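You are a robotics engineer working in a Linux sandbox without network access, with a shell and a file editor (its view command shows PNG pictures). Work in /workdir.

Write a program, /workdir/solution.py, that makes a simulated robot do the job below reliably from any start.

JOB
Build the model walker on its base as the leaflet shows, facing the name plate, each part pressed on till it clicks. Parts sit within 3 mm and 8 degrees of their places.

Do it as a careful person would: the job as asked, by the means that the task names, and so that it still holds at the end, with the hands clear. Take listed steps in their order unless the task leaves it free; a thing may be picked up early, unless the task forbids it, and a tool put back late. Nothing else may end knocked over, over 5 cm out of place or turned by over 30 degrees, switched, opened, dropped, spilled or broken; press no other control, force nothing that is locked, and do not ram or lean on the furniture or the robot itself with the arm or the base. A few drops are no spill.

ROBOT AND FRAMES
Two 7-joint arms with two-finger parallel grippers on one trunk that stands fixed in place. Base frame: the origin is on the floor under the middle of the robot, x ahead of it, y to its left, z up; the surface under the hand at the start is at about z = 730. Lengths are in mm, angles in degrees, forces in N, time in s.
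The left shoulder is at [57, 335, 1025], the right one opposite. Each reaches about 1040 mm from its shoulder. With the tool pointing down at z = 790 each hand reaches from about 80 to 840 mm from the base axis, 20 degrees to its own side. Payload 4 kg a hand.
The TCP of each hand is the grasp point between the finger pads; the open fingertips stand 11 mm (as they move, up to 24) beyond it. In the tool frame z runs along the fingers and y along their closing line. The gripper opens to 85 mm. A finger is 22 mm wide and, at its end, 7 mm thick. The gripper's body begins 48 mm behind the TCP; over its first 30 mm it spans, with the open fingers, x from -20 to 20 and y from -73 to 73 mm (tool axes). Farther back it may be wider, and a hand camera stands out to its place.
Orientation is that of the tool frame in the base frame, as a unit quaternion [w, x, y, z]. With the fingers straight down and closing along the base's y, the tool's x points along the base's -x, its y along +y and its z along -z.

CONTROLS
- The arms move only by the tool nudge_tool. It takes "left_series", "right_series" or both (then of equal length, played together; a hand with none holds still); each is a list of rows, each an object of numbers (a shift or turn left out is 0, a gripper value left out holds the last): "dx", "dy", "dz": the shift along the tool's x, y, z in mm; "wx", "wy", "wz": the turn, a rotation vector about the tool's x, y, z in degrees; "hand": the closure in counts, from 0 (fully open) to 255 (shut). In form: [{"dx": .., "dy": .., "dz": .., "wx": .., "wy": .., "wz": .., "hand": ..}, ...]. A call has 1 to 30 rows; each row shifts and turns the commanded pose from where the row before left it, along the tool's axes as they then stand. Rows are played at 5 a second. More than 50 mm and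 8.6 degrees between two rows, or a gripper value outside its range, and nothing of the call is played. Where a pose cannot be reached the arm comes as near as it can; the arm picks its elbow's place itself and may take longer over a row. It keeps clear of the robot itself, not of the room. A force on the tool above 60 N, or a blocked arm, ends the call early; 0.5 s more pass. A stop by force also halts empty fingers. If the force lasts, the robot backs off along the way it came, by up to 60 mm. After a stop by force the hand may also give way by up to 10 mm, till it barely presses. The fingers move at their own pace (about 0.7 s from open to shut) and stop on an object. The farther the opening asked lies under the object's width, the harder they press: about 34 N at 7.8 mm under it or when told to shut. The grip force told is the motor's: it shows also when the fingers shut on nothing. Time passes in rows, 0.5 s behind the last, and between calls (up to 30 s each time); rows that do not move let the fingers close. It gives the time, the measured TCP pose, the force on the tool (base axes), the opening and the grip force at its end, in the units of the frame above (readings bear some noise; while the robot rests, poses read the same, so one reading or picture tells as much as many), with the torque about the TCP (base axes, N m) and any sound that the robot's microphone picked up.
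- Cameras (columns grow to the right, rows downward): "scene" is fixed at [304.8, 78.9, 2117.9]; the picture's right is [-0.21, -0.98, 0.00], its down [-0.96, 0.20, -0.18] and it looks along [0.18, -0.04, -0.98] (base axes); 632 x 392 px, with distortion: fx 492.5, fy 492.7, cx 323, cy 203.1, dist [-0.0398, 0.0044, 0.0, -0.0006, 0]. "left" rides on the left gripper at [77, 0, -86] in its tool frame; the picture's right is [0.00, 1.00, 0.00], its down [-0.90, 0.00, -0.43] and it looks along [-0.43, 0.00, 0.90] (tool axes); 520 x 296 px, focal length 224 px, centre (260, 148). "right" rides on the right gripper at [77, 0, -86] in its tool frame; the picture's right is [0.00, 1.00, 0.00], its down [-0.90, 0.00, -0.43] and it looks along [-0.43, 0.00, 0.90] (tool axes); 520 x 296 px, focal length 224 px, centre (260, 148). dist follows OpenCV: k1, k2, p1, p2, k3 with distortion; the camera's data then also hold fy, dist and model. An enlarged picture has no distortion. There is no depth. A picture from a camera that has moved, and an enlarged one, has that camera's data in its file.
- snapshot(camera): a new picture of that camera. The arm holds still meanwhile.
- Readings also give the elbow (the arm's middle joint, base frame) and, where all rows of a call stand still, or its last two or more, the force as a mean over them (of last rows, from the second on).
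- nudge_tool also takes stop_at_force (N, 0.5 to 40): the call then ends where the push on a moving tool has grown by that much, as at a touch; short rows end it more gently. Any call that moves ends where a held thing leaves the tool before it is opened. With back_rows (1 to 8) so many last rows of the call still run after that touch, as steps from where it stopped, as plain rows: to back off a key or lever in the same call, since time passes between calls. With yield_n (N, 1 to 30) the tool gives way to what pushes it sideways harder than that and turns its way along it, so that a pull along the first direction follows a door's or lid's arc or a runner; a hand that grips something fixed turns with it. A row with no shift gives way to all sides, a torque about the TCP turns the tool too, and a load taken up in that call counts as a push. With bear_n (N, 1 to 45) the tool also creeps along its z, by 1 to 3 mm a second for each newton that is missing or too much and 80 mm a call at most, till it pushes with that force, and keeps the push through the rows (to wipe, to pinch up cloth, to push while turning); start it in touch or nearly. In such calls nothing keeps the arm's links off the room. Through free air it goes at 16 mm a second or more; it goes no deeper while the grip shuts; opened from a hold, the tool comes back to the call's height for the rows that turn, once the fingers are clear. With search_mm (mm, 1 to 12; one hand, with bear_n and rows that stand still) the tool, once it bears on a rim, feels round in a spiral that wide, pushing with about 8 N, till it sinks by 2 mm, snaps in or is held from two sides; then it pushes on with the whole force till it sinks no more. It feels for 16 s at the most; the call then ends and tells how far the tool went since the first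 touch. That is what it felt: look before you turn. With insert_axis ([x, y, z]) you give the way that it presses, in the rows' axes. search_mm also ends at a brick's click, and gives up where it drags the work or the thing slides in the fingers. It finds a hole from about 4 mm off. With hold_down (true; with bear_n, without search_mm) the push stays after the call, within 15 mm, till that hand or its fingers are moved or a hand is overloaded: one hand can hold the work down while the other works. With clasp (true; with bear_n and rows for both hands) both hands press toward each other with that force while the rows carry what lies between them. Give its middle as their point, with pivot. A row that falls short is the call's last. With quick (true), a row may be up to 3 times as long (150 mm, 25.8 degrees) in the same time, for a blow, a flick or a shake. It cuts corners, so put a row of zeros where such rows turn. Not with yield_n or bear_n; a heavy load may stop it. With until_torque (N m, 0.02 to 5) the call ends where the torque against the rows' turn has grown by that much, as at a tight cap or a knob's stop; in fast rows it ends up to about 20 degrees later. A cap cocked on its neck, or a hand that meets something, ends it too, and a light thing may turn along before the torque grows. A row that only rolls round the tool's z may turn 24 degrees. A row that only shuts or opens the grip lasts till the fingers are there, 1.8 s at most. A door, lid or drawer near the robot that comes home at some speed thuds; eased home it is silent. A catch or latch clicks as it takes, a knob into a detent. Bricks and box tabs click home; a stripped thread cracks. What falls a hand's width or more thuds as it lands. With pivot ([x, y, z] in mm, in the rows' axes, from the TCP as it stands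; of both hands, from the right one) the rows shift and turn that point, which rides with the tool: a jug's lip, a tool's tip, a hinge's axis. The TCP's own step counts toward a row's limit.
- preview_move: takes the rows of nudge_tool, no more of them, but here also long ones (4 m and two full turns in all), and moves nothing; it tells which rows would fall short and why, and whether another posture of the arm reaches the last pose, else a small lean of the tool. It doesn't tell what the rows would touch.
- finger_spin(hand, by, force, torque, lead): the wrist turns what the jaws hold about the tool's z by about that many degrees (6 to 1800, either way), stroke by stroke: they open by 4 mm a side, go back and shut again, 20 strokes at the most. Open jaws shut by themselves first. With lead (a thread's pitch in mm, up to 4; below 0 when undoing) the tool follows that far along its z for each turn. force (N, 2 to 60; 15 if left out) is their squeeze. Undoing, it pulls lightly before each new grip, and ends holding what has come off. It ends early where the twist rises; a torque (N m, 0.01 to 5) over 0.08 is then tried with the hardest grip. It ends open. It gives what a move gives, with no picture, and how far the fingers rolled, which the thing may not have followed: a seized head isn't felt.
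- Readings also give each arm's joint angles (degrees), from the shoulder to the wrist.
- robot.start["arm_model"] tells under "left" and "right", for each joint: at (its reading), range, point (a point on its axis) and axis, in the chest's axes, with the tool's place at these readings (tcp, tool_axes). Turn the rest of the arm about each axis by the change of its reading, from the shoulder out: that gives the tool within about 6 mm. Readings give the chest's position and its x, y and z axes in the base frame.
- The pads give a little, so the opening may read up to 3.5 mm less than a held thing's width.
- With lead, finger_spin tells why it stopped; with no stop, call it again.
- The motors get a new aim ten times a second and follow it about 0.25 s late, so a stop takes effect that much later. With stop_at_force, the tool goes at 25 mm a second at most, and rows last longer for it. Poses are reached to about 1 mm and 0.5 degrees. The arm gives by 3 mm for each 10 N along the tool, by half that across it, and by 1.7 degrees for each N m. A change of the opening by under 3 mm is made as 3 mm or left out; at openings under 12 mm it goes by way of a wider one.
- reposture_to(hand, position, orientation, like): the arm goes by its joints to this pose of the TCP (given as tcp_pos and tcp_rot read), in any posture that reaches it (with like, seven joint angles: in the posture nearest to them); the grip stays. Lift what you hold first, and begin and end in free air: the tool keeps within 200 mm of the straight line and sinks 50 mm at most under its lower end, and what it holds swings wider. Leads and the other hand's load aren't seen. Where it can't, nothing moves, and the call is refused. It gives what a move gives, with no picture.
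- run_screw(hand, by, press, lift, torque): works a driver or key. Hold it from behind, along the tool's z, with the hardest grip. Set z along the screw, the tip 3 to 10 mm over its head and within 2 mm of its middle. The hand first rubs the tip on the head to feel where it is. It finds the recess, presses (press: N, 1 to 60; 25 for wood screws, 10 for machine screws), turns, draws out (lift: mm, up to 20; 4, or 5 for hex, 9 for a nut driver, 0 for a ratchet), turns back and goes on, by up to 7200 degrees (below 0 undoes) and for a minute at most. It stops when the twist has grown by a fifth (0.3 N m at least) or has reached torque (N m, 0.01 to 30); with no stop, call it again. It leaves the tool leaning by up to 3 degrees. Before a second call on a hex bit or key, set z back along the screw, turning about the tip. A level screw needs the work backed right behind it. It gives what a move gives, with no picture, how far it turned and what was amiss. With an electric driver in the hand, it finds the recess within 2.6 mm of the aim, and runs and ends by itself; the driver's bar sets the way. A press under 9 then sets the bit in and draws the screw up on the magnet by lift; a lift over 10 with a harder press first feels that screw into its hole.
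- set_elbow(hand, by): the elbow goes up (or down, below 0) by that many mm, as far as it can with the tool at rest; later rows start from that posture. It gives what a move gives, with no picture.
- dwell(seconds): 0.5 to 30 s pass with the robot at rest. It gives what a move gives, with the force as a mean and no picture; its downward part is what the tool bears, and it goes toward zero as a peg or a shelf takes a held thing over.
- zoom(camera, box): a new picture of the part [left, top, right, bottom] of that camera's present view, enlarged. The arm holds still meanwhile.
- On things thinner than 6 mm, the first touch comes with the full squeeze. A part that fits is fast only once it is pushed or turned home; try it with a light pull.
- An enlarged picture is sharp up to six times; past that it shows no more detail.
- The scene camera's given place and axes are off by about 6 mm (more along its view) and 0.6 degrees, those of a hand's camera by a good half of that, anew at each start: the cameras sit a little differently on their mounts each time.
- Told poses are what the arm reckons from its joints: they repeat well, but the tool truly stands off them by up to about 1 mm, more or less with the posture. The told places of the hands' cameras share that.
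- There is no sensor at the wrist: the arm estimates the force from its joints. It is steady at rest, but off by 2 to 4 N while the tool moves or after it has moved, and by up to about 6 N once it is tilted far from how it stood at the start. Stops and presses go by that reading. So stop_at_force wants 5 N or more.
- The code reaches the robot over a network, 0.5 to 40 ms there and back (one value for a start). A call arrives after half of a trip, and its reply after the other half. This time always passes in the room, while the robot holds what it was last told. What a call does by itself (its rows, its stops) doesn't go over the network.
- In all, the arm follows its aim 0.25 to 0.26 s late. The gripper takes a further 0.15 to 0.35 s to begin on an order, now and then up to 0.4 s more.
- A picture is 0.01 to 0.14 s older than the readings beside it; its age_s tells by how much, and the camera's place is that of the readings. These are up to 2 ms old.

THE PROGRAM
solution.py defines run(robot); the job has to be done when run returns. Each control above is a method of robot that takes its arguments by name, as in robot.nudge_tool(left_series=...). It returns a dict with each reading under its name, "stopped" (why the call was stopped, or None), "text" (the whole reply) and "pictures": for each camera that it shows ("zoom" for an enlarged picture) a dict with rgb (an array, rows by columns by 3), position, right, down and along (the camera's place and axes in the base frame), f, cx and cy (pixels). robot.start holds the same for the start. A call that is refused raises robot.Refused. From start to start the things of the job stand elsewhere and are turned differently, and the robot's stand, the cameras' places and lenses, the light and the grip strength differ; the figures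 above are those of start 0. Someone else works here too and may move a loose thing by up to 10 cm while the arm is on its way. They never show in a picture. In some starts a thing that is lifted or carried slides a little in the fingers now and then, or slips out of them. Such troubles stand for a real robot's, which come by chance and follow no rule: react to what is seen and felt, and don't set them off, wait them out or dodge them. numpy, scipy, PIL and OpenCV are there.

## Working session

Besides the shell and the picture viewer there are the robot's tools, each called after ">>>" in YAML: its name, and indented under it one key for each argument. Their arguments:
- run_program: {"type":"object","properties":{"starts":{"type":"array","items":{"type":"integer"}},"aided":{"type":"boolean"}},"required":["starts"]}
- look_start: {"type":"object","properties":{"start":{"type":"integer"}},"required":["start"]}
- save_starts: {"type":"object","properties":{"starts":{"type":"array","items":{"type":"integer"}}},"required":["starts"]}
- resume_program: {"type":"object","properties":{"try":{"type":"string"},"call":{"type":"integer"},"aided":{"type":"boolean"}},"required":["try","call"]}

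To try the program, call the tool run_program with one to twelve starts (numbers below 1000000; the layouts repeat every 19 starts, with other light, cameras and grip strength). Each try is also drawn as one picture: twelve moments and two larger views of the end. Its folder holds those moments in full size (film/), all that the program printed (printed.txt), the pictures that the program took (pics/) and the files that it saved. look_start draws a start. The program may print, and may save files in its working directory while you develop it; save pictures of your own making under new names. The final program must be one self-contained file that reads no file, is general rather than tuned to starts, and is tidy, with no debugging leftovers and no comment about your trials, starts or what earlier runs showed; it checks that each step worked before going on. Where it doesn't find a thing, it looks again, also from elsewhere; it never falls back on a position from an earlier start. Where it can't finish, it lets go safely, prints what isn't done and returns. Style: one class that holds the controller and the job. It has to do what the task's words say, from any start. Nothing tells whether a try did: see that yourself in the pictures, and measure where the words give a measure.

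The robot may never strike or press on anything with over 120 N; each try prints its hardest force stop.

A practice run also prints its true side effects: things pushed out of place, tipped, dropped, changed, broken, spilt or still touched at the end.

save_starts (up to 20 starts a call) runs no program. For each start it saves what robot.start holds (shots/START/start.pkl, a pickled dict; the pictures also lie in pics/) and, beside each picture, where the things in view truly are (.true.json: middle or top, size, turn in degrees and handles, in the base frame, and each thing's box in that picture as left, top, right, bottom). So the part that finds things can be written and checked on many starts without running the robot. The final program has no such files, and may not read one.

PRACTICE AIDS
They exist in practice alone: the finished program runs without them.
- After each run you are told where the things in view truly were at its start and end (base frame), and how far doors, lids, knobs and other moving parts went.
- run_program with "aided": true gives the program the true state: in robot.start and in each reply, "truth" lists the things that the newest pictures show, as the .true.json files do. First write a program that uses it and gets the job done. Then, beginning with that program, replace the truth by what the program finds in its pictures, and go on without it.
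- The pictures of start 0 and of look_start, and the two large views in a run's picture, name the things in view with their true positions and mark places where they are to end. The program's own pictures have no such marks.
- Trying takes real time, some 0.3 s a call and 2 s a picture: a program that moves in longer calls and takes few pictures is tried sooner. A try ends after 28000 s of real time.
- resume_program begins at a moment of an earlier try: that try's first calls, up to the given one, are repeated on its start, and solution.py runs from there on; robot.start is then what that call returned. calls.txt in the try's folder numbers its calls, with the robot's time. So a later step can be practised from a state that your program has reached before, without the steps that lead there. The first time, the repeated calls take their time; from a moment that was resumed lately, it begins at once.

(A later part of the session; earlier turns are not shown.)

```bash
cd /workdir/dev && cat src/b_vision.py src/c_motion.py
```

```text
# ---------------------------------------------------------------- seeing

OPPONENT = np.array([[0.117, 0.117, 0.117], [0.7, 0, -0.7], [0.4, -0.8, 0.4]])
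TINTS = np.zeros((len(RGB), 4), np.float32)
TINTS[[TAN, YELLOW], 0], TINTS[SOIL, 1], TINTS[ORANGE, 2], TINTS[TEAL, 3] = 1, 1, 1.4, 1.8
SOIL_HUE = 0.495
LIKELY, SURE = 0.95, 1.15
ON_TABLE = np.array([20, 20, 0.7, 0.7, 0.7, 20])
IN_FINGERS = np.array([4, 0.8, 4, 1.2, 10, 1.2])
ANYHOW = np.array([10, 10, 4, 12, 12, 20])


def white_balance(rgb):
    """Gains that make the picture's dull mid-tones grey."""
    pixels = cv2.blur(rgb.astype(np.float32), (3, 3)).reshape(-1, 3)
    gains = np.ones(3)
    for spread in (0.14, 0.07, 0.04):
        share = pixels * gains / ((pixels * gains).sum(1, keepdims=True) + 1)
        dull = (np.ptp(share, axis=1) < spread) & (pixels.mean(1) > 35) & (pixels.max(1) < 240)
        if dull.sum() > 500:
            grey = np.median(pixels[dull] / pixels[dull].mean(1, keepdims=True), 0)
            gains = 1 / grey
    return gains


def camera_pose(picture):
    u, _, v = np.linalg.svd(np.array([picture["right"], picture["down"], picture["along"]]).T)
    return frame(picture["position"], u @ v)


def hue_of(rgb):
    """From about 0.36 for the parts' tan to 0.68 for their orange."""
    return (rgb[..., 0] - rgb[..., 1]) / np.maximum(rgb[..., 0] - rgb[..., 2], 1)


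def develop(picture, camera):
    """A view: the camera's pose and lens, opponent colours for edges, and each pixel's share in the kit's tints."""
    rgb = (cv2.GaussianBlur(picture["rgb"].astype(np.float32), (0, 0), 0.8) * camera.gains).astype(np.float32)
    red, green, blue = np.moveaxis(rgb / (rgb.sum(2, keepdims=True) + 25), 2, 0)
    warm = np.clip((red - blue - 0.055) / 0.06, 0, 1)
    redder, orange = [np.clip((hue_of(rgb) - start) / 0.06, 0, 1) for start in (0.42, 0.55)]
    teal = np.clip((blue - red - 0.03) / 0.07, 0, 1) * (blue > 0.9 * green)
    tints = np.dstack([warm * (1 - redder), warm * (redder - orange), warm * orange, teal]) * TINTS.max(0)
    return Record(pose=camera_pose(picture) @ camera.correction, f=picture["f"], rgb=rgb, tints=tints,
                  middle=np.array([picture["cx"], picture["cy"]]) - 0.5, size=np.array(rgb.shape[1::-1]),
                  shades=(rgb @ OPPONENT.T).astype(np.float32), hiding=[])


def project(view, points):
    local = apply(inv(view.pose), points)
    return local[..., :2] / np.maximum(local[..., 2:], 1) * view.f + view.middle


def rays_through(view, pixels):
    flat = (pixels - view.middle) / view.f
    return unit(np.concatenate([flat, np.ones(flat.shape[:-1] + (1,))], -1)) @ view.pose[:3, :3].T


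def sample(image, pixels):
    return cv2.remap(image, pixels.astype(np.float32), None, cv2.INTER_LINEAR)


def in_picture(view, pixels, border=0):
    return ((pixels >= border) & (pixels <= view.size - 1 - border)).all(-1)


def cast(things, eye, rays, inset=0.0):
    """For each ray the depth, the colour and the number of the first of the things (shape, pose) that it meets."""
    depth, colour, owner = np.full(len(rays), np.inf), np.zeros(len(rays), int), np.full(len(rays), -1)
    for number, (shape, pose) in enumerate(things):
        origin, ways = apply(inv(pose), eye), rays @ pose[:3, :3]
        for body in shape.bodies:
            to = body.middle - origin
            near = np.nonzero(to @ to - (ways @ to) ** 2 < body.radius ** 2)[0]
            slope = ways[near] @ body.normals.T + 1e-12
            at = (body.offsets - inset - body.normals @ origin) / slope
            enter, leave = np.where(slope < 0, at, -np.inf).max(1), np.where(slope > 0, at, np.inf).min(1)
            hit = (enter < leave) & (enter > 0) & (enter < depth[near])
            depth[near[hit]], colour[near[hit]], owner[near[hit]] = enter[hit], body.colour, number
    return depth, colour, owner


def visible_edges(view, shape, pose, others):
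    """The shape's edge samples that the view shows, in the shape's frame, with the colour step due across each."""
    eye = view.pose[:3, 3]
    core, along, one, two, bevel = np.split(shape.edges, [3, 6, 9, 12], 1)
    sight = core - apply(inv(pose), eye)
    front_one, front_two = dot(sight, one) < 0, dot(sight, two) < 0
    across = unit(np.cross(sight, along))
    across *= np.sign(dot(across, one + two))[:, None]
    rim = front_one ^ front_two
    points = core + bevel * np.where(rim[:, None], across, unit(one + two))
    keep = rim | (front_one & front_two & (dot(one, two) < 0.9))
    keep &= in_picture(view, project(view, apply(pose, points)), 5) & (abs(dot(unit(sight), along)) < 0.97)
    points, across, along = points[keep], across[keep], along[keep]
    things = [(shape, pose), *others, *view.hiding]
    sight = apply(pose, points) - eye
    keep = cast(things, eye, unit(sight), 0.3)[0] > norm(sight, axis=1) - 0.5
    points, across, along = points[keep], across[keep], along[keep]
    inner, outer = [cast(things, eye, unit(apply(pose, points + side * across) - eye))[1] for side in (-0.8, 0.8)]
    keep = (inner != FINGER) & (outer != FINGER)
    step = (RGB[outer] - RGB[inner])[keep] @ OPPONENT.T
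    coloured = norm(step[:, 1:], axis=1) > 20
    return Record(points=points[keep], across=across[keep], along=along[keep], step=unit(step), coloured=coloured,
                  worth=np.where(coloured, 1, np.where(inner == outer, 0.3, 0.5)[keep]))


def match_edges(view, edges, pose, reach):
    """For each edge sample: its place, its cross direction, how far across it the picture's edge lies, and a weight."""
    points, across, along = apply(pose, edges.points), edges.across @ pose[:3, :3].T, edges.along @ pose[:3, :3].T
    pixel = apply(inv(view.pose), points)[:, 2].mean() / view.f
    half = int(max(2, reach / pixel))
    ticks = np.arange(-half - 2, half + 3) * pixel
    probes = points[:, None] + across[:, None] * ticks[:, None]
    profile = np.mean([sample(view.shades, project(view, probes + side * along[:, None]))
                       for side in (-0.6, 0, 0.6)], 0)
    slope = (profile[:, 2:] - profile[:, :-2]) / 2
    answer = np.where(edges.coloured[:, None], dot(slope, edges.step[:, None]), 2 * abs(slope[..., 0]))
    before, here, after = answer[:, :-2], answer[:, 1:-1], answer[:, 2:]
    peaks = np.where((here >= after) & (here > before), here, 0) * np.exp(-(ticks[2:-2] / (half * pixel)) ** 2)
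    best = np.arange(len(points)), peaks.argmax(1)
    bend = np.minimum(before[best] - 2 * here[best] + after[best], -1e-6)
    offset = ticks[2:-2][best[1]] + pixel * np.clip((before[best] - after[best]) / (2 * bend), -0.5, 0.5)
    strength = np.clip((here[best] - 0.7) / np.where(edges.coloured, 3.5, 2.5), 0, 1) * (peaks[best] > 0)
    return points, across, offset, edges.worth * strength


def lever(axes, points, across):
    """How far a small twist about the given axes moves the points along their cross directions."""
    across = across @ axes[:3, :3]
    return np.c_[across, np.radians(np.cross(apply(inv(axes), points), across))]


def fit(views, shape, pose, spread, axes=np.eye(4), others=(), reaches=(4, 2, 1), mount=None):
    """Refine a pose by the edges in the views; return it with the share of edges that then agree.

    spread is how far the given pose may be off, along and about the given axes. With mount, how far
    the camera's place on the hand may be off, that place is refined too and written into the views.
    """
    axes = frame(apply(pose, shape.centre), axes[:3, :3])
    first, cameras, total, agree = pose, [view.pose for view in views], np.zeros(12), 0.0
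    prior = 1 / np.r_[spread, np.full(6, 1e-4) if mount is None else mount] ** 2
    for reach in reaches:
        seen = [visible_edges(view, shape, pose, others) for view in views]
        if min(len(edges.points) for edges in seen) < 12:
            return pose, 0.0
        for _ in range(3):
            matrix, vector, shares = np.diag(prior), -prior * total, []
            for view, edges in zip(views, seen):
                points, across, offset, weight = match_edges(view, edges, pose, reach)
                shares.append((weight * np.exp(-(offset / 0.6) ** 2)).sum() / edges.worth.sum())
                weight = weight / (1 + (offset / (0.3 * reach)) ** 2) / (0.4 * reach) ** 2
                rows = np.c_[lever(axes, points, across), -lever(view.pose, points, across)]
                matrix, vector = matrix + rows.T @ (rows * weight[:, None]), vector + rows.T @ (weight * offset)
            total = total + np.linalg.solve(matrix, vector)
            pose, agree = axes @ twist(total[:6]) @ inv(axes) @ first, min(shares)
            if mount is not None:
                for view, camera in zip(views, cameras):
                    view.pose = camera @ twist(total[6:])
    return pose, agree


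def overlap(view, shape, pose, others=()):
    """How well the colours in and closely round the shape agree with the view, from 0 to 1."""
    outline = project(view, apply(pose, shape.corners))
    low, high = outline.min(0), outline.max(0)
    rim = 0.06 * (high - low).max()
    pixels = np.stack(np.meshgrid(*np.linspace(low - rim, high + rim, 72).T), -1)
    rays = rays_through(view, pixels).reshape(-1, 3)
    _, colour, owner = cast([(shape, pose), *others, *view.hiding], view.pose[:3, 3], rays)
    own = (owner == 0).reshape(72, 72)
    near = cv2.dilate(own.astype(np.uint8), np.ones((7, 7))).ravel() > 0
    counted = near & (colour != FINGER) & (colour != HOLLOW) & in_picture(view, pixels).ravel()
    counted &= (owner <= 0) | ~TINTS[colour].any(1)
    due, seen = TINTS[colour[counted]], sample(view.tints, pixels).reshape(-1, 3)[counted]
    return 2 * (due * seen).sum() / ((due ** 2).sum() + (seen ** 2).sum() + 30)


def without(view, things):
    """The view with the tints of known things blanked, but for the base's soil."""
    mask = np.zeros(view.size[::-1], np.uint8)
    for shape, pose in things:
        for body in shape.bodies:
            if body.colour != SOIL and TINTS[body.colour].any():
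                grown = body.middle + (body.corners - body.middle) * (1 + 2.5 / body.radius)
                outline = np.clip(project(view, apply(pose, grown)), -3000, 3000).astype(np.int32)
                cv2.fillConvexPoly(mask, cv2.convexHull(outline), 1)
    return Record(**{**vars(view), "tints": view.tints * (mask == 0)[..., None]})


def level_grid(low, count, level, cell):
    xs, ys = np.meshgrid(low[0] + cell * np.arange(count[0]), low[1] + cell * np.arange(count[1]))
    return np.dstack([xs, ys, np.full_like(xs, level)])


def from_above(views, grid):
    """The views' tints on a level grid."""
    total, count = 0, 1e-6
    for view in views:
        pixels = project(view, grid)
        shown = in_picture(view, pixels)[..., None]
        total, count = total + sample(view.tints, pixels) * shown, count + shown
    return (total / count).astype(np.float32)


def blobs(views, low, high, tints, cell=2.0):
    """Middle and area of each patch of the given tints between two corners of the table."""
    grid = level_grid(low, (np.subtract(high, low) / cell).astype(int), TABLE + 15, cell)
    mask = (from_above(views, grid) @ tints > 0.5).astype(np.uint8)
    _, _, stats, middles = cv2.connectedComponentsWithStats(cv2.morphologyEx(mask, cv2.MORPH_CLOSE, np.ones((5, 5))))
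    return [(low + cell * middle, area * cell ** 2)
            for middle, area in zip(middles[1:], stats[1:, cv2.CC_STAT_AREA]) if area * cell ** 2 > 200]


def search(views, shape, rests, spot, radius, floor=TABLE, cell=1.5):
    """Poses of a shape near a spot whose outline suits views from one place: (score, pose), the best first."""
    eye, level, found = views[0].pose[:3, 3], floor + apply(rests[0], shape.centre)[2], []
    pad = int(radius / cell)
    for rest in rests:
        order = np.argsort(apply(rest, shape.skin)[:, 2])
        poses = np.array([shift(*spot, floor) @ turn("z", yaw) @ rest for yaw in range(0, 360, 10)])
        sight = apply(poses, shape.skin[order]) - eye
        if sight[..., 2].max() > -15:
            continue
        flat = eye[:2] + sight[..., :2] * (level - eye[2]) / sight[..., 2:]
        low = flat.min((0, 1)) - 6 * cell
        cells = np.rint((flat - low) / cell).astype(int)
        count = cells.max((0, 1)) + 7
        image = from_above(views, level_grid(low - pad * cell, count + 2 * pad, level, cell))
        energy, scores = (image ** 2) @ TINTS[shape.colours].any(0).astype(np.float32), []
        for pose, (columns, rows) in zip(poses, np.swapaxes(cells, 1, 2)):
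            colours = np.zeros(count[::-1], np.uint8)
            colours[rows, columns] = shape.colours[order]
            colours = np.where(colours, colours, cv2.morphologyEx(colours, cv2.MORPH_CLOSE, np.ones((3, 3))))
            due = cv2.GaussianBlur(TINTS[colours], (0, 0), 0.6)
            near = cv2.dilate((colours > 0).astype(np.float32), np.ones((11, 11)))
            score = 2 * cv2.matchTemplate(image, due, cv2.TM_CCORR) / (
                (due ** 2).sum() + cv2.matchTemplate(energy, near, cv2.TM_CCORR))
            _, best, _, place = cv2.minMaxLoc(score)
            scores.append((best, shift(*(np.array(place) - pad) * cell) @ pose))
        found += [scores[i - 1] for i in range(len(scores)) if scores[i - 2][0] <= scores[i - 1][0] >= scores[i][0]]
    return sorted(found, key=lambda item: -item[0])


# ---------------------------------------------------------------- hands, arms and the room

SIDE = {"left": 1, "right": -1}
SHOULDER, UPPER_ARM, FOREARM, WRIST = np.array([60.0, 330, 1025]), 421.0, 314.0, 310.0
READY = np.array([-20.0, 24, -45, 95, 19, 69, 0])
PARKED = np.array([-60.0, 24, -55, 98, 21, 69, 100])
MAP_CORNER, MAP_SIZE = np.array([150, -700]), np.array([900, 1400])
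SLACK = 16.0


def fingertip(gap):
    """How far the fingertips stand beyond the TCP at this opening."""
    return np.sqrt(57.2 ** 2 - (gap / 2 - 5.4) ** 2) - 32.5


def finger_shape(gap):
    """The fingers and palm, as they hide things from the hand's camera."""
    tip, inner = fingertip(gap), gap / 2
    bodies = [box(FINGER, (-21, 21), (-30, 30), (-90, -47))]
    for side in (-1, 1):
        bodies += [box(FINGER, (-11.5, 11.5), (side * inner, side * (inner + 15)), (tip - 40, tip + 0.7)),
                   loft(FINGER, (tip - 38, 0, side * (inner + 15), 30, 35), (-85, 0, side * 40, 41, 72))]
    return Record(bodies=bodies)


def finger_points(width, gap):
    """Points round the room that the fingers take as they move between a thing's width and a wider gap."""
    points = []
    for back in np.r_[0, 0, 0, 0, 0, 3:39:3, 39:85:5]:
        half, outer = (11, 8) if back < 6 else (11, 15) if back < 39 else (15, 33) if back < 60 else (20, 40)
        ys = np.linspace(width / 2, gap / 2 + outer, 5 if back < 39 else 7)
        points += [(x, side * y, fingertip(width) - back) for x in (-half, half) for side in (-1, 1) for y in ys]
    points += [(x, side * y, fingertip(width)) for x in (-6.6, -2.2, 2.2, 6.6) for side in (-1, 1)
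               for y in np.linspace(width / 2, gap / 2 + 8, 5)]
    return np.unique(points, axis=0)


HAND_POINTS = skin_of([box(DARK, (-20, 20), (-74, 74), (-98, -62)), box(DARK, (-20, 20), (-22, 22), (-62, -48)),
                       box(DARK, (-60, 42), (-42, 42), (-145, -85)), box(DARK, (42, 100), (-16, 16), (-120, -82)),
                       box(DARK, (-48, 88), (-48, 48), (-180, -140)), box(DARK, (-48, 48), (-48, 48), (-360, -180))],
                      pitch=26)[0]


def chain_of(start, hand):
    """The arm's joints in the base frame, from the robot's own model of it."""
    model, chest = start["arm_model"][hand], frame(start["chest position"], np.transpose(start["chest axes"]))
    return Record(side=SIDE[hand], at=np.array(model["at"]), range=np.array(model["range"]),
                  points=apply(chest, model["point"]), axes=unit(model["axis"] @ chest[:3, :3].T),
                  tool=chest @ frame(model["tcp"], Rotation.from_matrix(np.transpose(model["tool_axes"])).as_matrix()))


def posture(chain, joints):
    """The tool's pose at these joint angles, and a point on each joint and its axis."""
    turns = Rotation.from_rotvec(chain.axes * (joints - chain.at)[:, None], degrees=True).as_matrix()
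    pose, points, axes = np.eye(4), np.empty((7, 3)), np.empty((7, 3))
    for i, (point, axis, rotation) in enumerate(zip(chain.points, chain.axes, turns)):
        points[i], axes[i] = pose[:3, :3] @ point + pose[:3, 3], pose[:3, :3] @ axis
        pose = pose @ frame(point - rotation @ point, rotation)
    return pose @ chain.tool, points, axes


def follow(chain, joints, poses):
    """The joints after the arm has followed the poses by least motion, or None if it cannot do so with ease."""
    for goal in poses:
        before = joints
        for _ in range(6):
            tool, points, axes = posture(chain, joints)
            error = np.r_[(goal - tool)[:3, 3] / 300, Rotation.from_matrix(goal[:3, :3] @ tool[:3, :3].T).as_rotvec()]
            if norm(error) < 0.004:
                break
            jacobian = np.c_[np.cross(axes, tool[:3, 3] - points) / 300, axes].T
            joints = joints + np.degrees(jacobian.T @ np.linalg.solve(jacobian @ jacobian.T + 1e-5 * np.eye(6), error))
        else:
            return None
        room = np.minimum(joints - chain.range[:, 0], chain.range[:, 1] - joints)
        elbow, wrist = points[3], points[5]
        if (room.min() < 3 or room[3] < 8 or abs(joints - before).max() > 28 or elbow[2] < TABLE + 260
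                or wrist[0] < 170 or chain.side * wrist[1] < -330):
            return None
    return joints


def reach_cost(hand, tools, headroom):
    """How awkward the tool poses are for an arm that must also raise them by some headroom."""
    way = tools[:, :3, 2]
    wrist = tools[:, :3, 3] - WRIST * way + (0, 0, headroom)
    span = wrist - SHOULDER * (1, SIDE[hand], 1)
    length, ahead = norm(span, axis=1), unit(span)
    inward = np.minimum((FOREARM ** 2 - UPPER_ARM ** 2 + length ** 2) / (2 * length * FOREARM), 1)
    up = unit((0, 0, 1) - ahead * ahead[:, 2:])
    forearm = ahead * inward[:, None] - up * np.sqrt(np.maximum(1 - inward ** 2, 0))[:, None]
    bend = np.degrees(np.arccos(np.clip(dot(forearm, way), -1, 1)))
    cost = (np.maximum(length - 680, 0) / 35) ** 2 + (np.maximum(bend - 98, 0) / 12) ** 2
    cost += (np.maximum(400 - length, 0) / 80) ** 2 + (np.maximum(-SIDE[hand] * wrist[:, 1], 0) / 250) ** 2
    fine = (length > 290) & (length < 730) & (bend < 114) & (wrist[:, 0] > 185) & (SIDE[hand] * wrist[:, 1] > -315)
    return np.where(fine, cost, np.inf)


def stamp(points, spread):
    """A height map, 1 mm to a cell, of the points, each widened by spread."""
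    heights = np.full(MAP_SIZE, TABLE, np.float32)
    cells = np.clip(np.rint(points[:, :2] - MAP_CORNER).astype(int), 0, MAP_SIZE - 1)
    np.maximum.at(heights, tuple(cells.T), points[:, 2].astype(np.float32))
    return cv2.dilate(heights, cv2.getStructuringElement(cv2.MORPH_ELLIPSE, (2 * spread + 1,) * 2))


def clearance(heights, poses, points):
    """For each pose, how far the points that ride with it stay above a height map."""
    placed = apply(poses.astype(np.float32), points.astype(np.float32))
    cells = np.clip((placed[..., :2] - (MAP_CORNER - 0.5).astype(np.float32)).astype(int), 0, MAP_SIZE - 1)
    return (placed[..., 2] - heights[cells[..., 0], cells[..., 1]]).min(-1)


def surroundings(points):
    """A cautious height map of what may stand round the kit: the leaflet behind it, other work on both sides."""
    xs, ys = [np.arange(size) + corner for size, corner in zip(MAP_SIZE, MAP_CORNER)]
    rim = points[ConvexHull(points[:, :2]).vertices]
    back = (rim[:, 0] + 3 - 0.1 * abs(ys[:, None] - rim[:, 1])).max(1)
    aside = np.maximum(rim[:, 1].min() - ys, ys - rim[:, 1].max())
    return (TABLE + np.maximum(np.clip((xs[:, None] - back) * 2, 0, 290),
                               np.clip((aside - 25) * 1.2, 0, 125))).astype(np.float32)


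def routes(start, goal, heights, points):
    """Ways from one tool pose to another that rise over all that is between, one for each sense of rolling."""
    lean = untwist(swing(start[:3, 2], goal[:3, 2]))
    least = untwist(inv(twist(lean) @ start) @ goal)[5]
    for roll in (least, least - 360 * np.sign(least)):
        count = int(max(norm((goal - start)[:3, 3]) / 28, np.hypot(norm(lean), roll) / 8)) + 2
        shares = np.linspace(0, 1, count)
        poses = np.array([twist(lean * share) @ start @ turn("z", roll * share) for share in shares])
        poses[:, :3, 3] = start[:3, 3] + np.outer(shares, (goal - start)[:3, 3])
        needed = poses[:, 2, 3] + np.maximum(14 - clearance(heights, poses, points), 0)
        poses[:, 2, 3] = np.minimum(np.maximum.accumulate(needed), np.maximum.accumulate(needed[::-1])[::-1])
        stops = [start, *poses, goal]
        yield [pose for a, b in zip(stops, stops[1:]) if norm(a - b) > 1e-3 for pose in line(a, b, 45, 8.5)]


def grips_of(piece):
    """All sound ways to hold a part: the tool's pose in the part's frame, by direction and depth of reach."""
    grips = []
    sideways, deep = [a.ravel() for a in np.meshgrid(np.arange(-12, 12.1), np.r_[-5:12, 12:25:2])]
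    for axis, middle, width in piece.pinches:
        for angle in range(0, 360, 15):
            axes = frame(middle) @ turn("z", 90 * (axis == "x")) @ turn("y", angle)
            x, y, z = apply(inv(axes), piece.shell).T
            on_face = abs(abs(y) - width / 2) < 0.35
            proud = abs(y) > width / 2 + 0.45
            under = (abs(x[on_face] - sideways[:, None]) < 11) & (z[on_face] < deep[:, None])
            area = np.minimum((under & (y[on_face] > 0)).sum(1), (under & (y[on_face] < 0)).sum(1))
            blocked = ((abs(x[proud] - sideways[:, None]) < 12) & (z[proud] < deep[:, None] + 1)).any(1)
            depth = deep - z[abs(x) < 35].min()
            good = np.nonzero((area > 25) & ~blocked & (depth < 58))[0]
            if len(good):
                tools = np.array([axes @ shift(sideways[i], 0, deep[i] - fingertip(width)) for i in good])
                cost = 60 / np.minimum(area[good], 300) + (sideways[good] / 14) ** 2 + (deep[good] / 40) ** 2
                grips.append(Record(tools=tools, costs=cost, depths=depth[good], width=width))
    return grips
```

```bash
cd /workdir/dev && cat src/d_job.py
```

```text
# ---------------------------------------------------------------- the job

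class WalkerBuilder:
    """Finds the kit's parts and presses them together. A step that goes wrong raises RuntimeError."""

    def __init__(self, robot):
        self.robot, self.reading = robot, robot.start
        self.parts = kit()
        self.built = ["base"]
        self.shapes = {"walker": joined([self.parts["base"]]), **self.parts}
        self.poses = {}
        self.chains = {hand: chain_of(robot.start, hand) for hand in HANDS}
        self.aims = {hand: self.tool(hand) for hand in HANDS}
        self.cameras = {name: Record(first=picture, gains=white_balance(picture["rgb"]), correction=np.eye(4))
                        for name, picture in robot.start["pictures"].items()}
        for hand in HANDS:
            self.cameras[hand].mount = inv(self.tool(hand)) @ camera_pose(self.cameras[hand].first)
        self.hand = None
        self.held = None
        self.clicks = 0
        self.room = self.bounds = None

    def say(self, text):
        print(f"{self.reading['time_s']:6.1f} s  {text}")

    # ------------------------------------------------------------ moving

    def tool(self, hand=None):
        w, *xyz = self.reading[f"{hand or self.hand}_tcp_rot"]
        return frame(self.reading[f"{hand or self.hand}_tcp_pos"], Rotation.from_quat([*xyz, w]).as_matrix())

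    def joints(self, hand=None):
        return np.array(self.reading[f"{hand or self.hand}_joint angles"])

    def gap(self):
        return self.reading[f"{self.hand}_finger_gap"]

    def lift_force(self):
        return self.reading[f"{self.hand}_wrist_force"][2]

    def rows(self, poses):
        steps = [untwist(inv(a) @ b) for a, b in zip([self.aims[self.hand], *poses], poses)]
        return [dict(zip(("dx", "dy", "dz", "wx", "wy", "wz"), map(float, step))) for step in steps]

    def nudge(self, rows, **options):
        self.reading = self.robot.nudge_tool(**{f"{self.hand}_series": rows}, **options)
        self.clicks += str(self.reading.get("heard", "")).count("snap")
        if self.reading["stopped"]:
            self.aims[self.hand] = self.tool()
        if self.held and self.gap() < 0.5 * self.held.width:
            self.held = None
            raise RuntimeError("the part slipped out of the fingers")
        return self.reading["stopped"]

    def play(self, poses, **options):
        """Take the working hand through the poses."""
        for first in range(0, len(poses), 30):
            batch = poses[first:first + 30]
            stopped = self.nudge(self.rows(batch), **options)
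            if stopped:
                raise RuntimeError(f"the move was {stopped}")
            self.aims[self.hand] = batch[-1]

    def slide(self, goal, stride=20.0, **options):
        self.play(line(self.aims[self.hand], goal, stride), **options)

    def set_gap(self, gap):
        self.nudge([{"hand": int(np.clip((85.2 - gap) * 3, 0, 255))}])

    def reachable(self, poses):
        """Ask the robot whether the hand could go through the poses."""
        poses = poses[::-1][::len(poses) // 30 + 1][::-1]
        try:
            reply = self.robot.preview_move(**{f"{self.hand}_series": self.rows(poses)})
        except self.robot.Refused:
            return True
        return "fall short" not in reply["text"]

    @staticmethod
    def ways(chain, joints, start, goal, ground, fingers, load=np.zeros((0, 3))):
        """The routes between two tool poses that an arm can follow, each with the joints at its end."""
        for poses in routes(start, goal, ground.wide, np.vstack([HAND_POINTS, fingers[::2], load])):
            after = follow(chain, joints, poses)
            if after is not None:
                yield poses, after

    def travel(self, goal):
        """Bring the working hand, with what it holds, over all things to a pose; tell whether there was a way."""
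        load = apply(inv(self.held.tool), self.parts[self.held.name].shell[::12]) if self.held else np.zeros((0, 3))
        ground = self.ground(self.held.name if self.held else None)
        for poses, _ in self.ways(self.chains[self.hand], self.joints(), self.aims[self.hand], goal, ground,
                                  finger_points(self.gap(), self.gap()), load):
            if not poses or self.reachable(poses):
                self.play(poses)
                if apart(self.tool(), goal)[0] > 6:
                    self.aims[self.hand] = self.tool()
                    raise RuntimeError("the hand fell short of its pose")
                return True
        return False

    def rise(self):
        """Draw the working hand up and toward its shoulder, well over all things on the table."""
        self.aims[self.hand] = now = self.tool()
        if now[2, 3] < TABLE + 250:
            back = unit(SHOULDER[:2] * (1, SIDE[self.hand]) - now[:2, 3]) * np.clip(now[0, 3] - 450, 0, 120)
            goal = shift(*back, TABLE + 265 - now[2, 3]) @ now
            if not self.travel(goal):
                self.slide(shift(z=TABLE + 215 - now[2, 3]) @ now, 40)
                self.slide(goal, 40)

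    def assume(self, joints):
        """Raise the working hand and put its arm into a known posture."""
        self.rise()
        pose = posture(self.chains[self.hand], joints)[0]
        *xyz, w = Rotation.from_matrix(pose[:3, :3]).as_quat().tolist()
        try:
            self.reading = self.robot.reposture_to(hand=self.hand, position=pose[:3, 3].tolist(),
                                                   orientation=[w, *xyz], like=joints.tolist())
        except self.robot.Refused as refusal:
            raise RuntimeError(f"the arm cannot change its posture: {refusal}") from refusal
        self.aims[self.hand] = self.tool() if self.reading["stopped"] else pose

    def use(self, hand):
        """Make this the working hand, or none; the one that worked till now is parked."""
        if self.hand not in (None, hand):
            self.assume(np.r_[PARKED[:6], np.clip(self.joints()[6], -120, 120)])
        self.hand = hand

    def go(self, goal):
        """Bring the empty working hand to a pose, if need be by way of its ready posture."""
        if not self.travel(goal):
            self.assume(READY)
            if not self.travel(goal):
                raise RuntimeError("the hand finds no way to its pose")

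    # ------------------------------------------------------------ looking

    def zoom(self, name, low, high):
        camera = self.cameras[name]
        size = np.array(camera.first["rgb"].shape[1::-1])
        half = size * np.clip(((high - low) / size).max(), 1 / 6, 1) / 2
        middle = np.clip((low + high) / 2, half, size - half)
        reply = self.robot.zoom(camera=name, box=np.rint(np.r_[middle - half, middle + half]).astype(int).tolist())
        return reply["pictures"]["zoom"]

    def pixels_of(self, name, pose, points):
        first = self.cameras[name].first
        return project(Record(pose=pose, f=first["f"], middle=np.array([first["cx"], first["cy"]])), points)

    def look(self, points=None, margin=10.0):
        """A view from the working hand: of the room round the points, or else as wide as it can be."""
        camera = self.cameras[self.hand]
        if points is None:
            picture = self.robot.snapshot(camera=self.hand)["pictures"][self.hand]
        else:
            around = (points[:, None] + margin * np.r_[np.eye(3), -np.eye(3)]).reshape(-1, 3)
            pixels = self.pixels_of(self.hand, self.tool() @ camera.mount, around)
            picture = self.zoom(self.hand, pixels.min(0), pixels.max(0))
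        view = develop(picture, camera)
        view.picture, view.tool = picture, camera_pose(picture) @ inv(camera.mount)
        view.hiding = [(finger_shape(self.gap()), view.tool)]
        return view

    def overview(self, low, high):
        """Enlarged views from the scene camera that cover the table between two corners."""
        camera = self.cameras["scene"]
        size = np.array(camera.first["rgb"].shape[1::-1])
        table = level_grid(low, ((high - low) / 10).astype(int) + 1, TABLE + 15, 10).reshape(-1, 3)
        pixels = np.clip(self.pixels_of("scene", camera_pose(camera.first) @ camera.correction, table), 0, size - 1)
        tile, corner = size / 3, pixels.min(0)
        tiles = np.unique(((pixels - corner) // (tile - 4)), axis=0) * (tile - 4) + corner - 2
        return [develop(self.zoom("scene", at, at + tile), camera) for at in tiles]

    def others(self, name):
        return [(self.shapes[other], pose) for other, pose in self.poses.items() if other != name]

    def judge(self, view, name, pose, spread, axes=np.eye(4), others=None, reaches=(4, 2, 1)):
        """Fit a thing to a view: its pose, and a score that is over 1 where colours and edges agree with it."""
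        others = self.others(name) if others is None else others
        pose, agree = fit([view], self.shapes[name], pose, spread, axes, others, reaches)
        return Record(pose=pose, score=overlap(view, self.shapes[name], pose, others) + 0.6 * agree)

    def levelled(self, name, pose):
        """The pose laid exactly on the table, or None if it is no way for the thing to lie there."""
        shape = self.shapes[name]
        rest = max(shape.rests, key=lambda rest: rest[2, :3] @ pose[2, :3])
        turned = pose[:3, :3] @ rest[:3, :3].T
        yaw = np.degrees(np.arctan2(turned[1, 0] - turned[0, 1], turned[0, 0] + turned[1, 1]))
        level = turn("z", yaw) @ rest
        level = shift(*(apply(pose, shape.centre) - apply(level, shape.centre))[:2], TABLE) @ level
        distance, angle = apart(level, pose, shape.centre)
        return level if distance < 3 and angle < 5 else None

    def find_near(self, view, name, radius):
        """The best fit of a thing that lies as it was last seen, but may be shifted and turned on the table."""
        shape, level = self.shapes[name], self.levelled(name, self.poses[name])
        pose, spread = (self.poses[name], ANYHOW) if level is None else (level, ON_TABLE)
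        spot = apply(pose, shape.centre)[:2]
        found = search([view], shape, [shift(*-spot, -TABLE) @ pose], spot, radius)
        guesses = [pose] + [guess for score, guess in found[:4] if score > found[0][0] - 0.15]
        return max((self.judge(view, name, guess, spread) for guess in guesses), key=lambda result: result.score)

    def survey(self):
        """Find the base and all parts in the scene camera's pictures."""
        low, high = np.array([330.0, -420]), np.array([880.0, 420])
        views = self.overview(low, high)
        patches = blobs(views, low, high, (1, 1, 1, 0))
        for laid_out in (True, False):
            offers = []
            for name, piece in self.parts.items():
                for spot, area in patches:
                    if name not in self.poses and (area > 6000) == (name == "base"):
                        found = search(views, piece, piece.rests[:1] if laid_out else piece.rests, spot, 14)
                        offers += [(score, name, pose) for score, pose in found[:1]]
            for score, name, pose in sorted(offers, key=lambda offer: (offer[1] == "head", -offer[0])):
                spot = apply(pose, self.parts[name].centre)
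                if score > 0.72 and name not in self.poses and all(
                        norm((apply(at, shape.shell) - spot)[:, :2], axis=1).min() > 6 for shape, at in self.others(name)):
                    self.poses[name] = pose
        missing = [name for name in self.parts if name not in self.poses]
        if "base" in self.poses:
            self.poses["walker"] = self.poses.pop("base")
        self.mark_room()
        return missing

    def find_anywhere(self, views, name, low, high):
        """The best fit of a thing that may lie any way up between two corners, on the table or on the base."""
        shape, found = self.shapes[name], []
        masked = [without(view, self.others(name)) for view in views]
        for spot, area in blobs(masked, low, high, (0, 1, 0, 0) if name == "walker" else (1, 0, 1, 1)):
            on_base = name != "walker" and norm(spot - self.poses["walker"][:2, 3]) < 70
            for floor in (TABLE, TABLE + 14)[:1 + on_base]:
                found += search(masked, shape, shape.rests, spot, 12 + np.sqrt(area) / 3, floor)
        results = [Record(score=0.0)]
        for _, guess in sorted(found, key=lambda item: -item[0])[:12]:
            spot = apply(guess, shape.centre)
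            view = min(views, key=lambda view: abs(project(view, spot) / view.size - 0.5).max())
            results.append(self.judge(view, name, guess, ON_TABLE if guess[2] @ (*shape.centre, 1) < TABLE + 1 + max(
                rest[2] @ (*shape.centre, 1) for rest in shape.rests) else ANYHOW))
        return max(results, key=lambda result: result.score)

    def relocate(self, name, spot):
        """Find a thing that is no longer where it was: from the hand over that spot, else from the scene camera."""
        self.say(f"looking for the {name}")
        if name != "walker":
            self.poses.pop(name, None)
        best = Record(score=0.0)
        for goal in self.viewpoints(np.r_[spot[:2], TABLE + 20], 150)[:3]:
            if self.travel(goal):
                self.robot.dwell(seconds=1)
                view = self.look(spot[:2] * (1, 1) @ np.eye(2, 3) + (0, 0, TABLE) + np.zeros((1, 3)), 130)
                result = self.find_anywhere([view], name, spot[:2] - 170, spot[:2] + 170)
                best = max(best, result, key=lambda result: result.score)
                if best.score > SURE:
                    break
        if best.score < LIKELY:
            hand = self.hand
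            self.use(None)
            low, high = self.bounds[0] - 130, self.bounds[1] + 130
            best = max(best, self.find_anywhere(self.overview(low, high), name, low, high), key=lambda r: r.score)
            self.use(hand)
        if best.score < 0.7:
            raise RuntimeError(f"the {name} is nowhere to be seen")
        self.poses[name] = best.pose
        self.say(f"the {name} is at {apply(best.pose, self.shapes[name].centre).round()}, score {best.score:.2f}")

    def mark_room(self):
        points = np.vstack([apply(pose, shape.corners) for shape, pose in self.others(None)])
        self.room, self.bounds = surroundings(points), (points.min(0)[:2], points.max(0)[:2])

    def viewpoints(self, target, distance):
        """Tool poses that aim the working hand at a point from its shoulder's side, rolled to four sides."""
        toward = SHOULDER[:2] * (1, SIDE[self.hand]) - target[:2]
        lean = np.clip((norm(toward) - 480) / 9, 0, 32)
        heading = np.degrees(np.arctan2(toward[1], toward[0]))
        return [frame(target) @ turn("z", heading) @ turn("y", lean - 180) @ shift(z=-distance) @ turn("z", roll)
                for roll in (180, 90, 0, -90)]

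    def calibrate(self):
        """Measure the base from several sides, and with it how the working hand's camera sits and sees colours."""
        camera, base, views = self.cameras[self.hand], self.shapes["walker"], []
        self.set_gap(85)
        self.assume(READY)
        for goal in self.viewpoints(apply(self.poses["walker"], (0, 0, 14)), 105):
            if not self.travel(goal):
                continue
            if not views:
                camera.gains = white_balance(self.look().picture["rgb"])
            view = self.look(apply(self.poses["walker"], base.corners), 12 if views else 30)
            result = self.find_near(view, "walker", 12 if views else 36)
            if result.score < 0.9:
                raise RuntimeError("the base is not where it was seen")
            self.poses["walker"] = result.pose
            views.append(view)
        if len(views) < 3:
            raise RuntimeError("the base cannot be seen from enough sides")
        pose = shift(*self.poses["walker"][:2, 3], TABLE) @ turn("z", untwist(self.poses["walker"])[5])
        pose, agree = fit(views, base, pose, (20, 20, 0.05, 0.05, 0.05, 20), reaches=(9, 5, 3, 1.5, 1),
                          mount=(4, 4, 4, 0.5, 0.5, 0.5))
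        camera.correction = inv(camera_pose(views[0].picture)) @ views[0].pose
        self.poses["walker"] = pose
        soil = sample(views[0].rgb, project(views[0], apply(pose, level_grid((-36, -36), (25, 25), 14, 3))))
        soil = np.median(soil, (0, 1))
        camera.gains[1] *= 1 + np.clip((hue_of(soil) - SOIL_HUE) * (soil[0] - soil[2]) / soil[1], -0.05, 0.05)
        self.say(f"{self.hand} camera is off by {untwist(camera.correction).round(1)}, edges agree {agree:.2f}")
        if agree < 0.35:
            camera.correction = np.eye(4)
            raise RuntimeError("the views of the base do not agree")

    # ------------------------------------------------------------ planning

    def ground(self, without):
        """Height maps of all but one thing: a close one for the fingers and a wide one for the rest of the hand."""
        walker = apply(self.poses["walker"], self.shapes["walker"].shell)
        loose = [apply(pose, self.shapes[name].shell) for name, pose in self.poses.items()
                 if name not in ("walker", without)]
        close = np.maximum(np.maximum(self.room, stamp(walker, 2)), stamp(np.vstack([walker[:1], *loose]), 5))
        return Record(close=close, wide=cv2.dilate(close, np.ones((19, 19))))

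    def free_spots(self, piece, ground):
        """Up to two places among the parts where one can be set down."""
        free = np.zeros(MAP_SIZE, np.uint8)
        (x0, y0), (x1, y1) = [(corner - MAP_CORNER).astype(int) for corner in self.bounds]
        free[x0:x1, y0:y1] = 1
        inside = cv2.distanceTransform(free, cv2.DIST_L2, 5)
        clear = cv2.distanceTransform((ground.close < TABLE + 1).astype(np.uint8), cv2.DIST_L2, 5)
        xs, ys = np.indices(MAP_SIZE) + MAP_CORNER[:, None, None]
        worth = np.minimum(clear, 90) - 0.1 * abs(xs - 540) - 0.04 * abs(ys)
        worth[(inside < piece.radius) | (clear < piece.radius + 5)] = -np.inf
        spots = []
        while len(spots) < 2 and np.isfinite(worth.max()):
            spots.append(np.unravel_index(worth.argmax(), worth.shape) + MAP_CORNER)
            worth[np.hypot(xs - spots[-1][0], ys - spots[-1][1]) < 130] = -np.inf
        return spots

    @staticmethod
    def useful_grips(piece, stances):
        """Of each direction of reach, the best grips that leave the fingers room in two of the stances."""
        grips = []
        for family in grips_of(piece):
            gap = min(family.width + SLACK, 85)
            fingers = finger_points(family.width, gap)
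            costs = []
            for pose, heights in stances:
                tools = pose @ family.tools
                if tools[0, 2, 2] < -0.3:
                    room = clearance(heights, tools, fingers)
                    costs.append(np.where(room > 1.5, family.costs + (np.maximum(4 - room, 0) / 4) ** 2, np.inf))
            pairs = [a + b for i, a in enumerate(costs) for b in costs[i:]]
            for i in {pair.argmin() for pair in pairs if np.isfinite(pair.min())}:
                grips += [Record(tool=family.tools[i] @ turn("z", roll), cost=family.costs[i], width=family.width,
                                 gap=gap, fingers=fingers, standoff=family.depths[i] + 18) for roll in (0, 180)]
        return grips

    @staticmethod
    def place_costs(pose, grips, ground, seated):
        """For each hand and grip, how awkward it is to hold the part at this pose."""
        tools = pose @ np.array([grip.tool for grip in grips])
        lean = np.degrees(np.arccos(np.clip(-tools[:, 2, 2], -1, 1)))
        gaze = np.degrees(np.arccos(np.clip(0.43 * tools[:, 2, 0] - 0.9 * tools[:, 2, 2], -1, 1)))
        cost = (lean / (30 if seated else 60)) ** 2 + (np.maximum(gaze - 55, 0) / 25) ** 2
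        cost += np.array([grip.cost for grip in grips]) * (2 if seated else 0.5)
        costs = np.array([cost + reach_cost(hand, tools, 40 if seated else 25) for hand in HANDS])
        costs[:, lean > 72] = np.inf
        live = np.nonzero(np.isfinite(costs).any(0))[0]
        for i, room in zip(live, clearance(ground.wide, tools[live], HAND_POINTS)):
            if room < 8 or clearance(ground.close, tools[i], grips[i].fingers) < 1.4:
                costs[:, i] = np.inf
        return costs

    def waiting_pose(self, name, target, seated):
        """Where a carried part stops to be looked at, before it goes down to the target."""
        return shift(z=10) @ (target @ self.parts[name].hover if seated else shift(z=8) @ target)

    def rehearse(self, name, move, joints, start, ground, crowded):
        """Whether an arm that starts so can fetch the part, bring it to the move's target and draw back."""
        chain, grip = self.chains[move.hand], move.grip
        grasp, release = move.source @ grip.tool, move.target @ grip.tool
        approach, retreat = [pose @ shift(z=-grip.standoff) for pose in (grasp, release)]
        waiting = self.waiting_pose(name, move.target, move.seated) @ grip.tool
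        if clearance(ground.close, np.array(line(grasp, approach, 6) + line(release, retreat, 6)), grip.fingers).min() < 1:
            return False
        load = apply(inv(grip.tool), self.parts[name].shell[::12])
        for _, joints in self.ways(chain, joints, start, approach, crowded, grip.fingers):
            joints = follow(chain, joints, [grasp])
            if joints is not None:
                for _, joints in self.ways(chain, joints, grasp, waiting, ground, grip.fingers, load):
                    if follow(chain, joints, [shift(z=-6) @ release, release, retreat]) is not None:
                        return True
        return False

    def plan(self, name, any_rest=False):
        """The first move of the cheapest chain of moves that takes a part to its seat."""
        piece, ground, crowded = self.parts[name], self.ground(name), self.ground(None)
        now, seat = self.poses[name], self.poses["walker"] @ piece.seat
        nearest = [max(piece.rests, key=lambda rest: rest[2, :3] @ up) for up in (now[2, :3], (0, 0, 1))]
        rests = [rest for rest in piece.rests if any(rest is other for other in nearest)
                 or any_rest and abs(rest[2, :3]).max() > 0.94]
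        flat = np.full(MAP_SIZE, TABLE, np.float32)
        grips = self.useful_grips(piece, [(now, ground.close), (seat, ground.close),
                                          *[(shift(500, 0, TABLE) @ rest, flat) for rest in rests]])
        places = [now, *[shift(*spot, TABLE) @ turn("z", yaw) @ rest for spot in self.free_spots(piece, ground)
                         for rest in rests for yaw in range(0, 360, 60 if any_rest else 30)], seat]
        costs = np.array([self.place_costs(pose, grips, ground, pose is seat) for pose in places], np.float32)
        turns = np.array([[apart(a, b)[1] for b in places] for a in places], np.float32)
        fares = 3 + turns / 300 + np.diag(np.full(len(places), np.inf))
        totals = costs[:, None] + costs[None] + fares[..., None, None].astype(np.float32)
        totals[0] += 0.6 * np.array([hand != self.hand for hand in HANDS])[:, None]
        tried = {}
        for _ in range(60):
            edges = totals.min((2, 3))
            remaining = np.r_[np.full(len(places) - 1, np.inf), 0]
            for _ in range(4):
                remaining[1:-1] = (edges + remaining).min(1)[1:-1]
            if not np.isfinite((edges[0] + remaining).min()):
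                break
            at, chain = 0, []
            while at < len(places) - 1:
                to = (edges[at] + remaining).argmin()
                arm_number, grip_number = np.unravel_index(totals[at, to].argmin(), totals.shape[2:])
                key = at, to, arm_number, grip_number
                move = Record(hand=HANDS[arm_number], grip=grips[grip_number], source=places[at], target=places[to],
                              seated=places[to] is seat, afresh=False)
                if key not in tried:
                    move.afresh = at > 0 or not self.rehearse(name, move, self.joints(move.hand),
                                                              self.aims[move.hand], ground, crowded)
                    tried[key] = move
                    if move.afresh and not self.rehearse(name, move, READY, posture(self.chains[move.hand], READY)[0],
                                                         ground, crowded):
                        totals[key] = np.inf
                        totals[at, :, arm_number, grip_number] += 0.5
                        totals[:, to, arm_number, grip_number] += 0.5
                        break
                chain.append(tried[key])
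                at = to
            else:
                chain[0].chain = chain
                return chain[0]
        if any_rest:
            raise RuntimeError(f"there is no way to bring the {name} to its seat")
        return self.plan(name, True)
```

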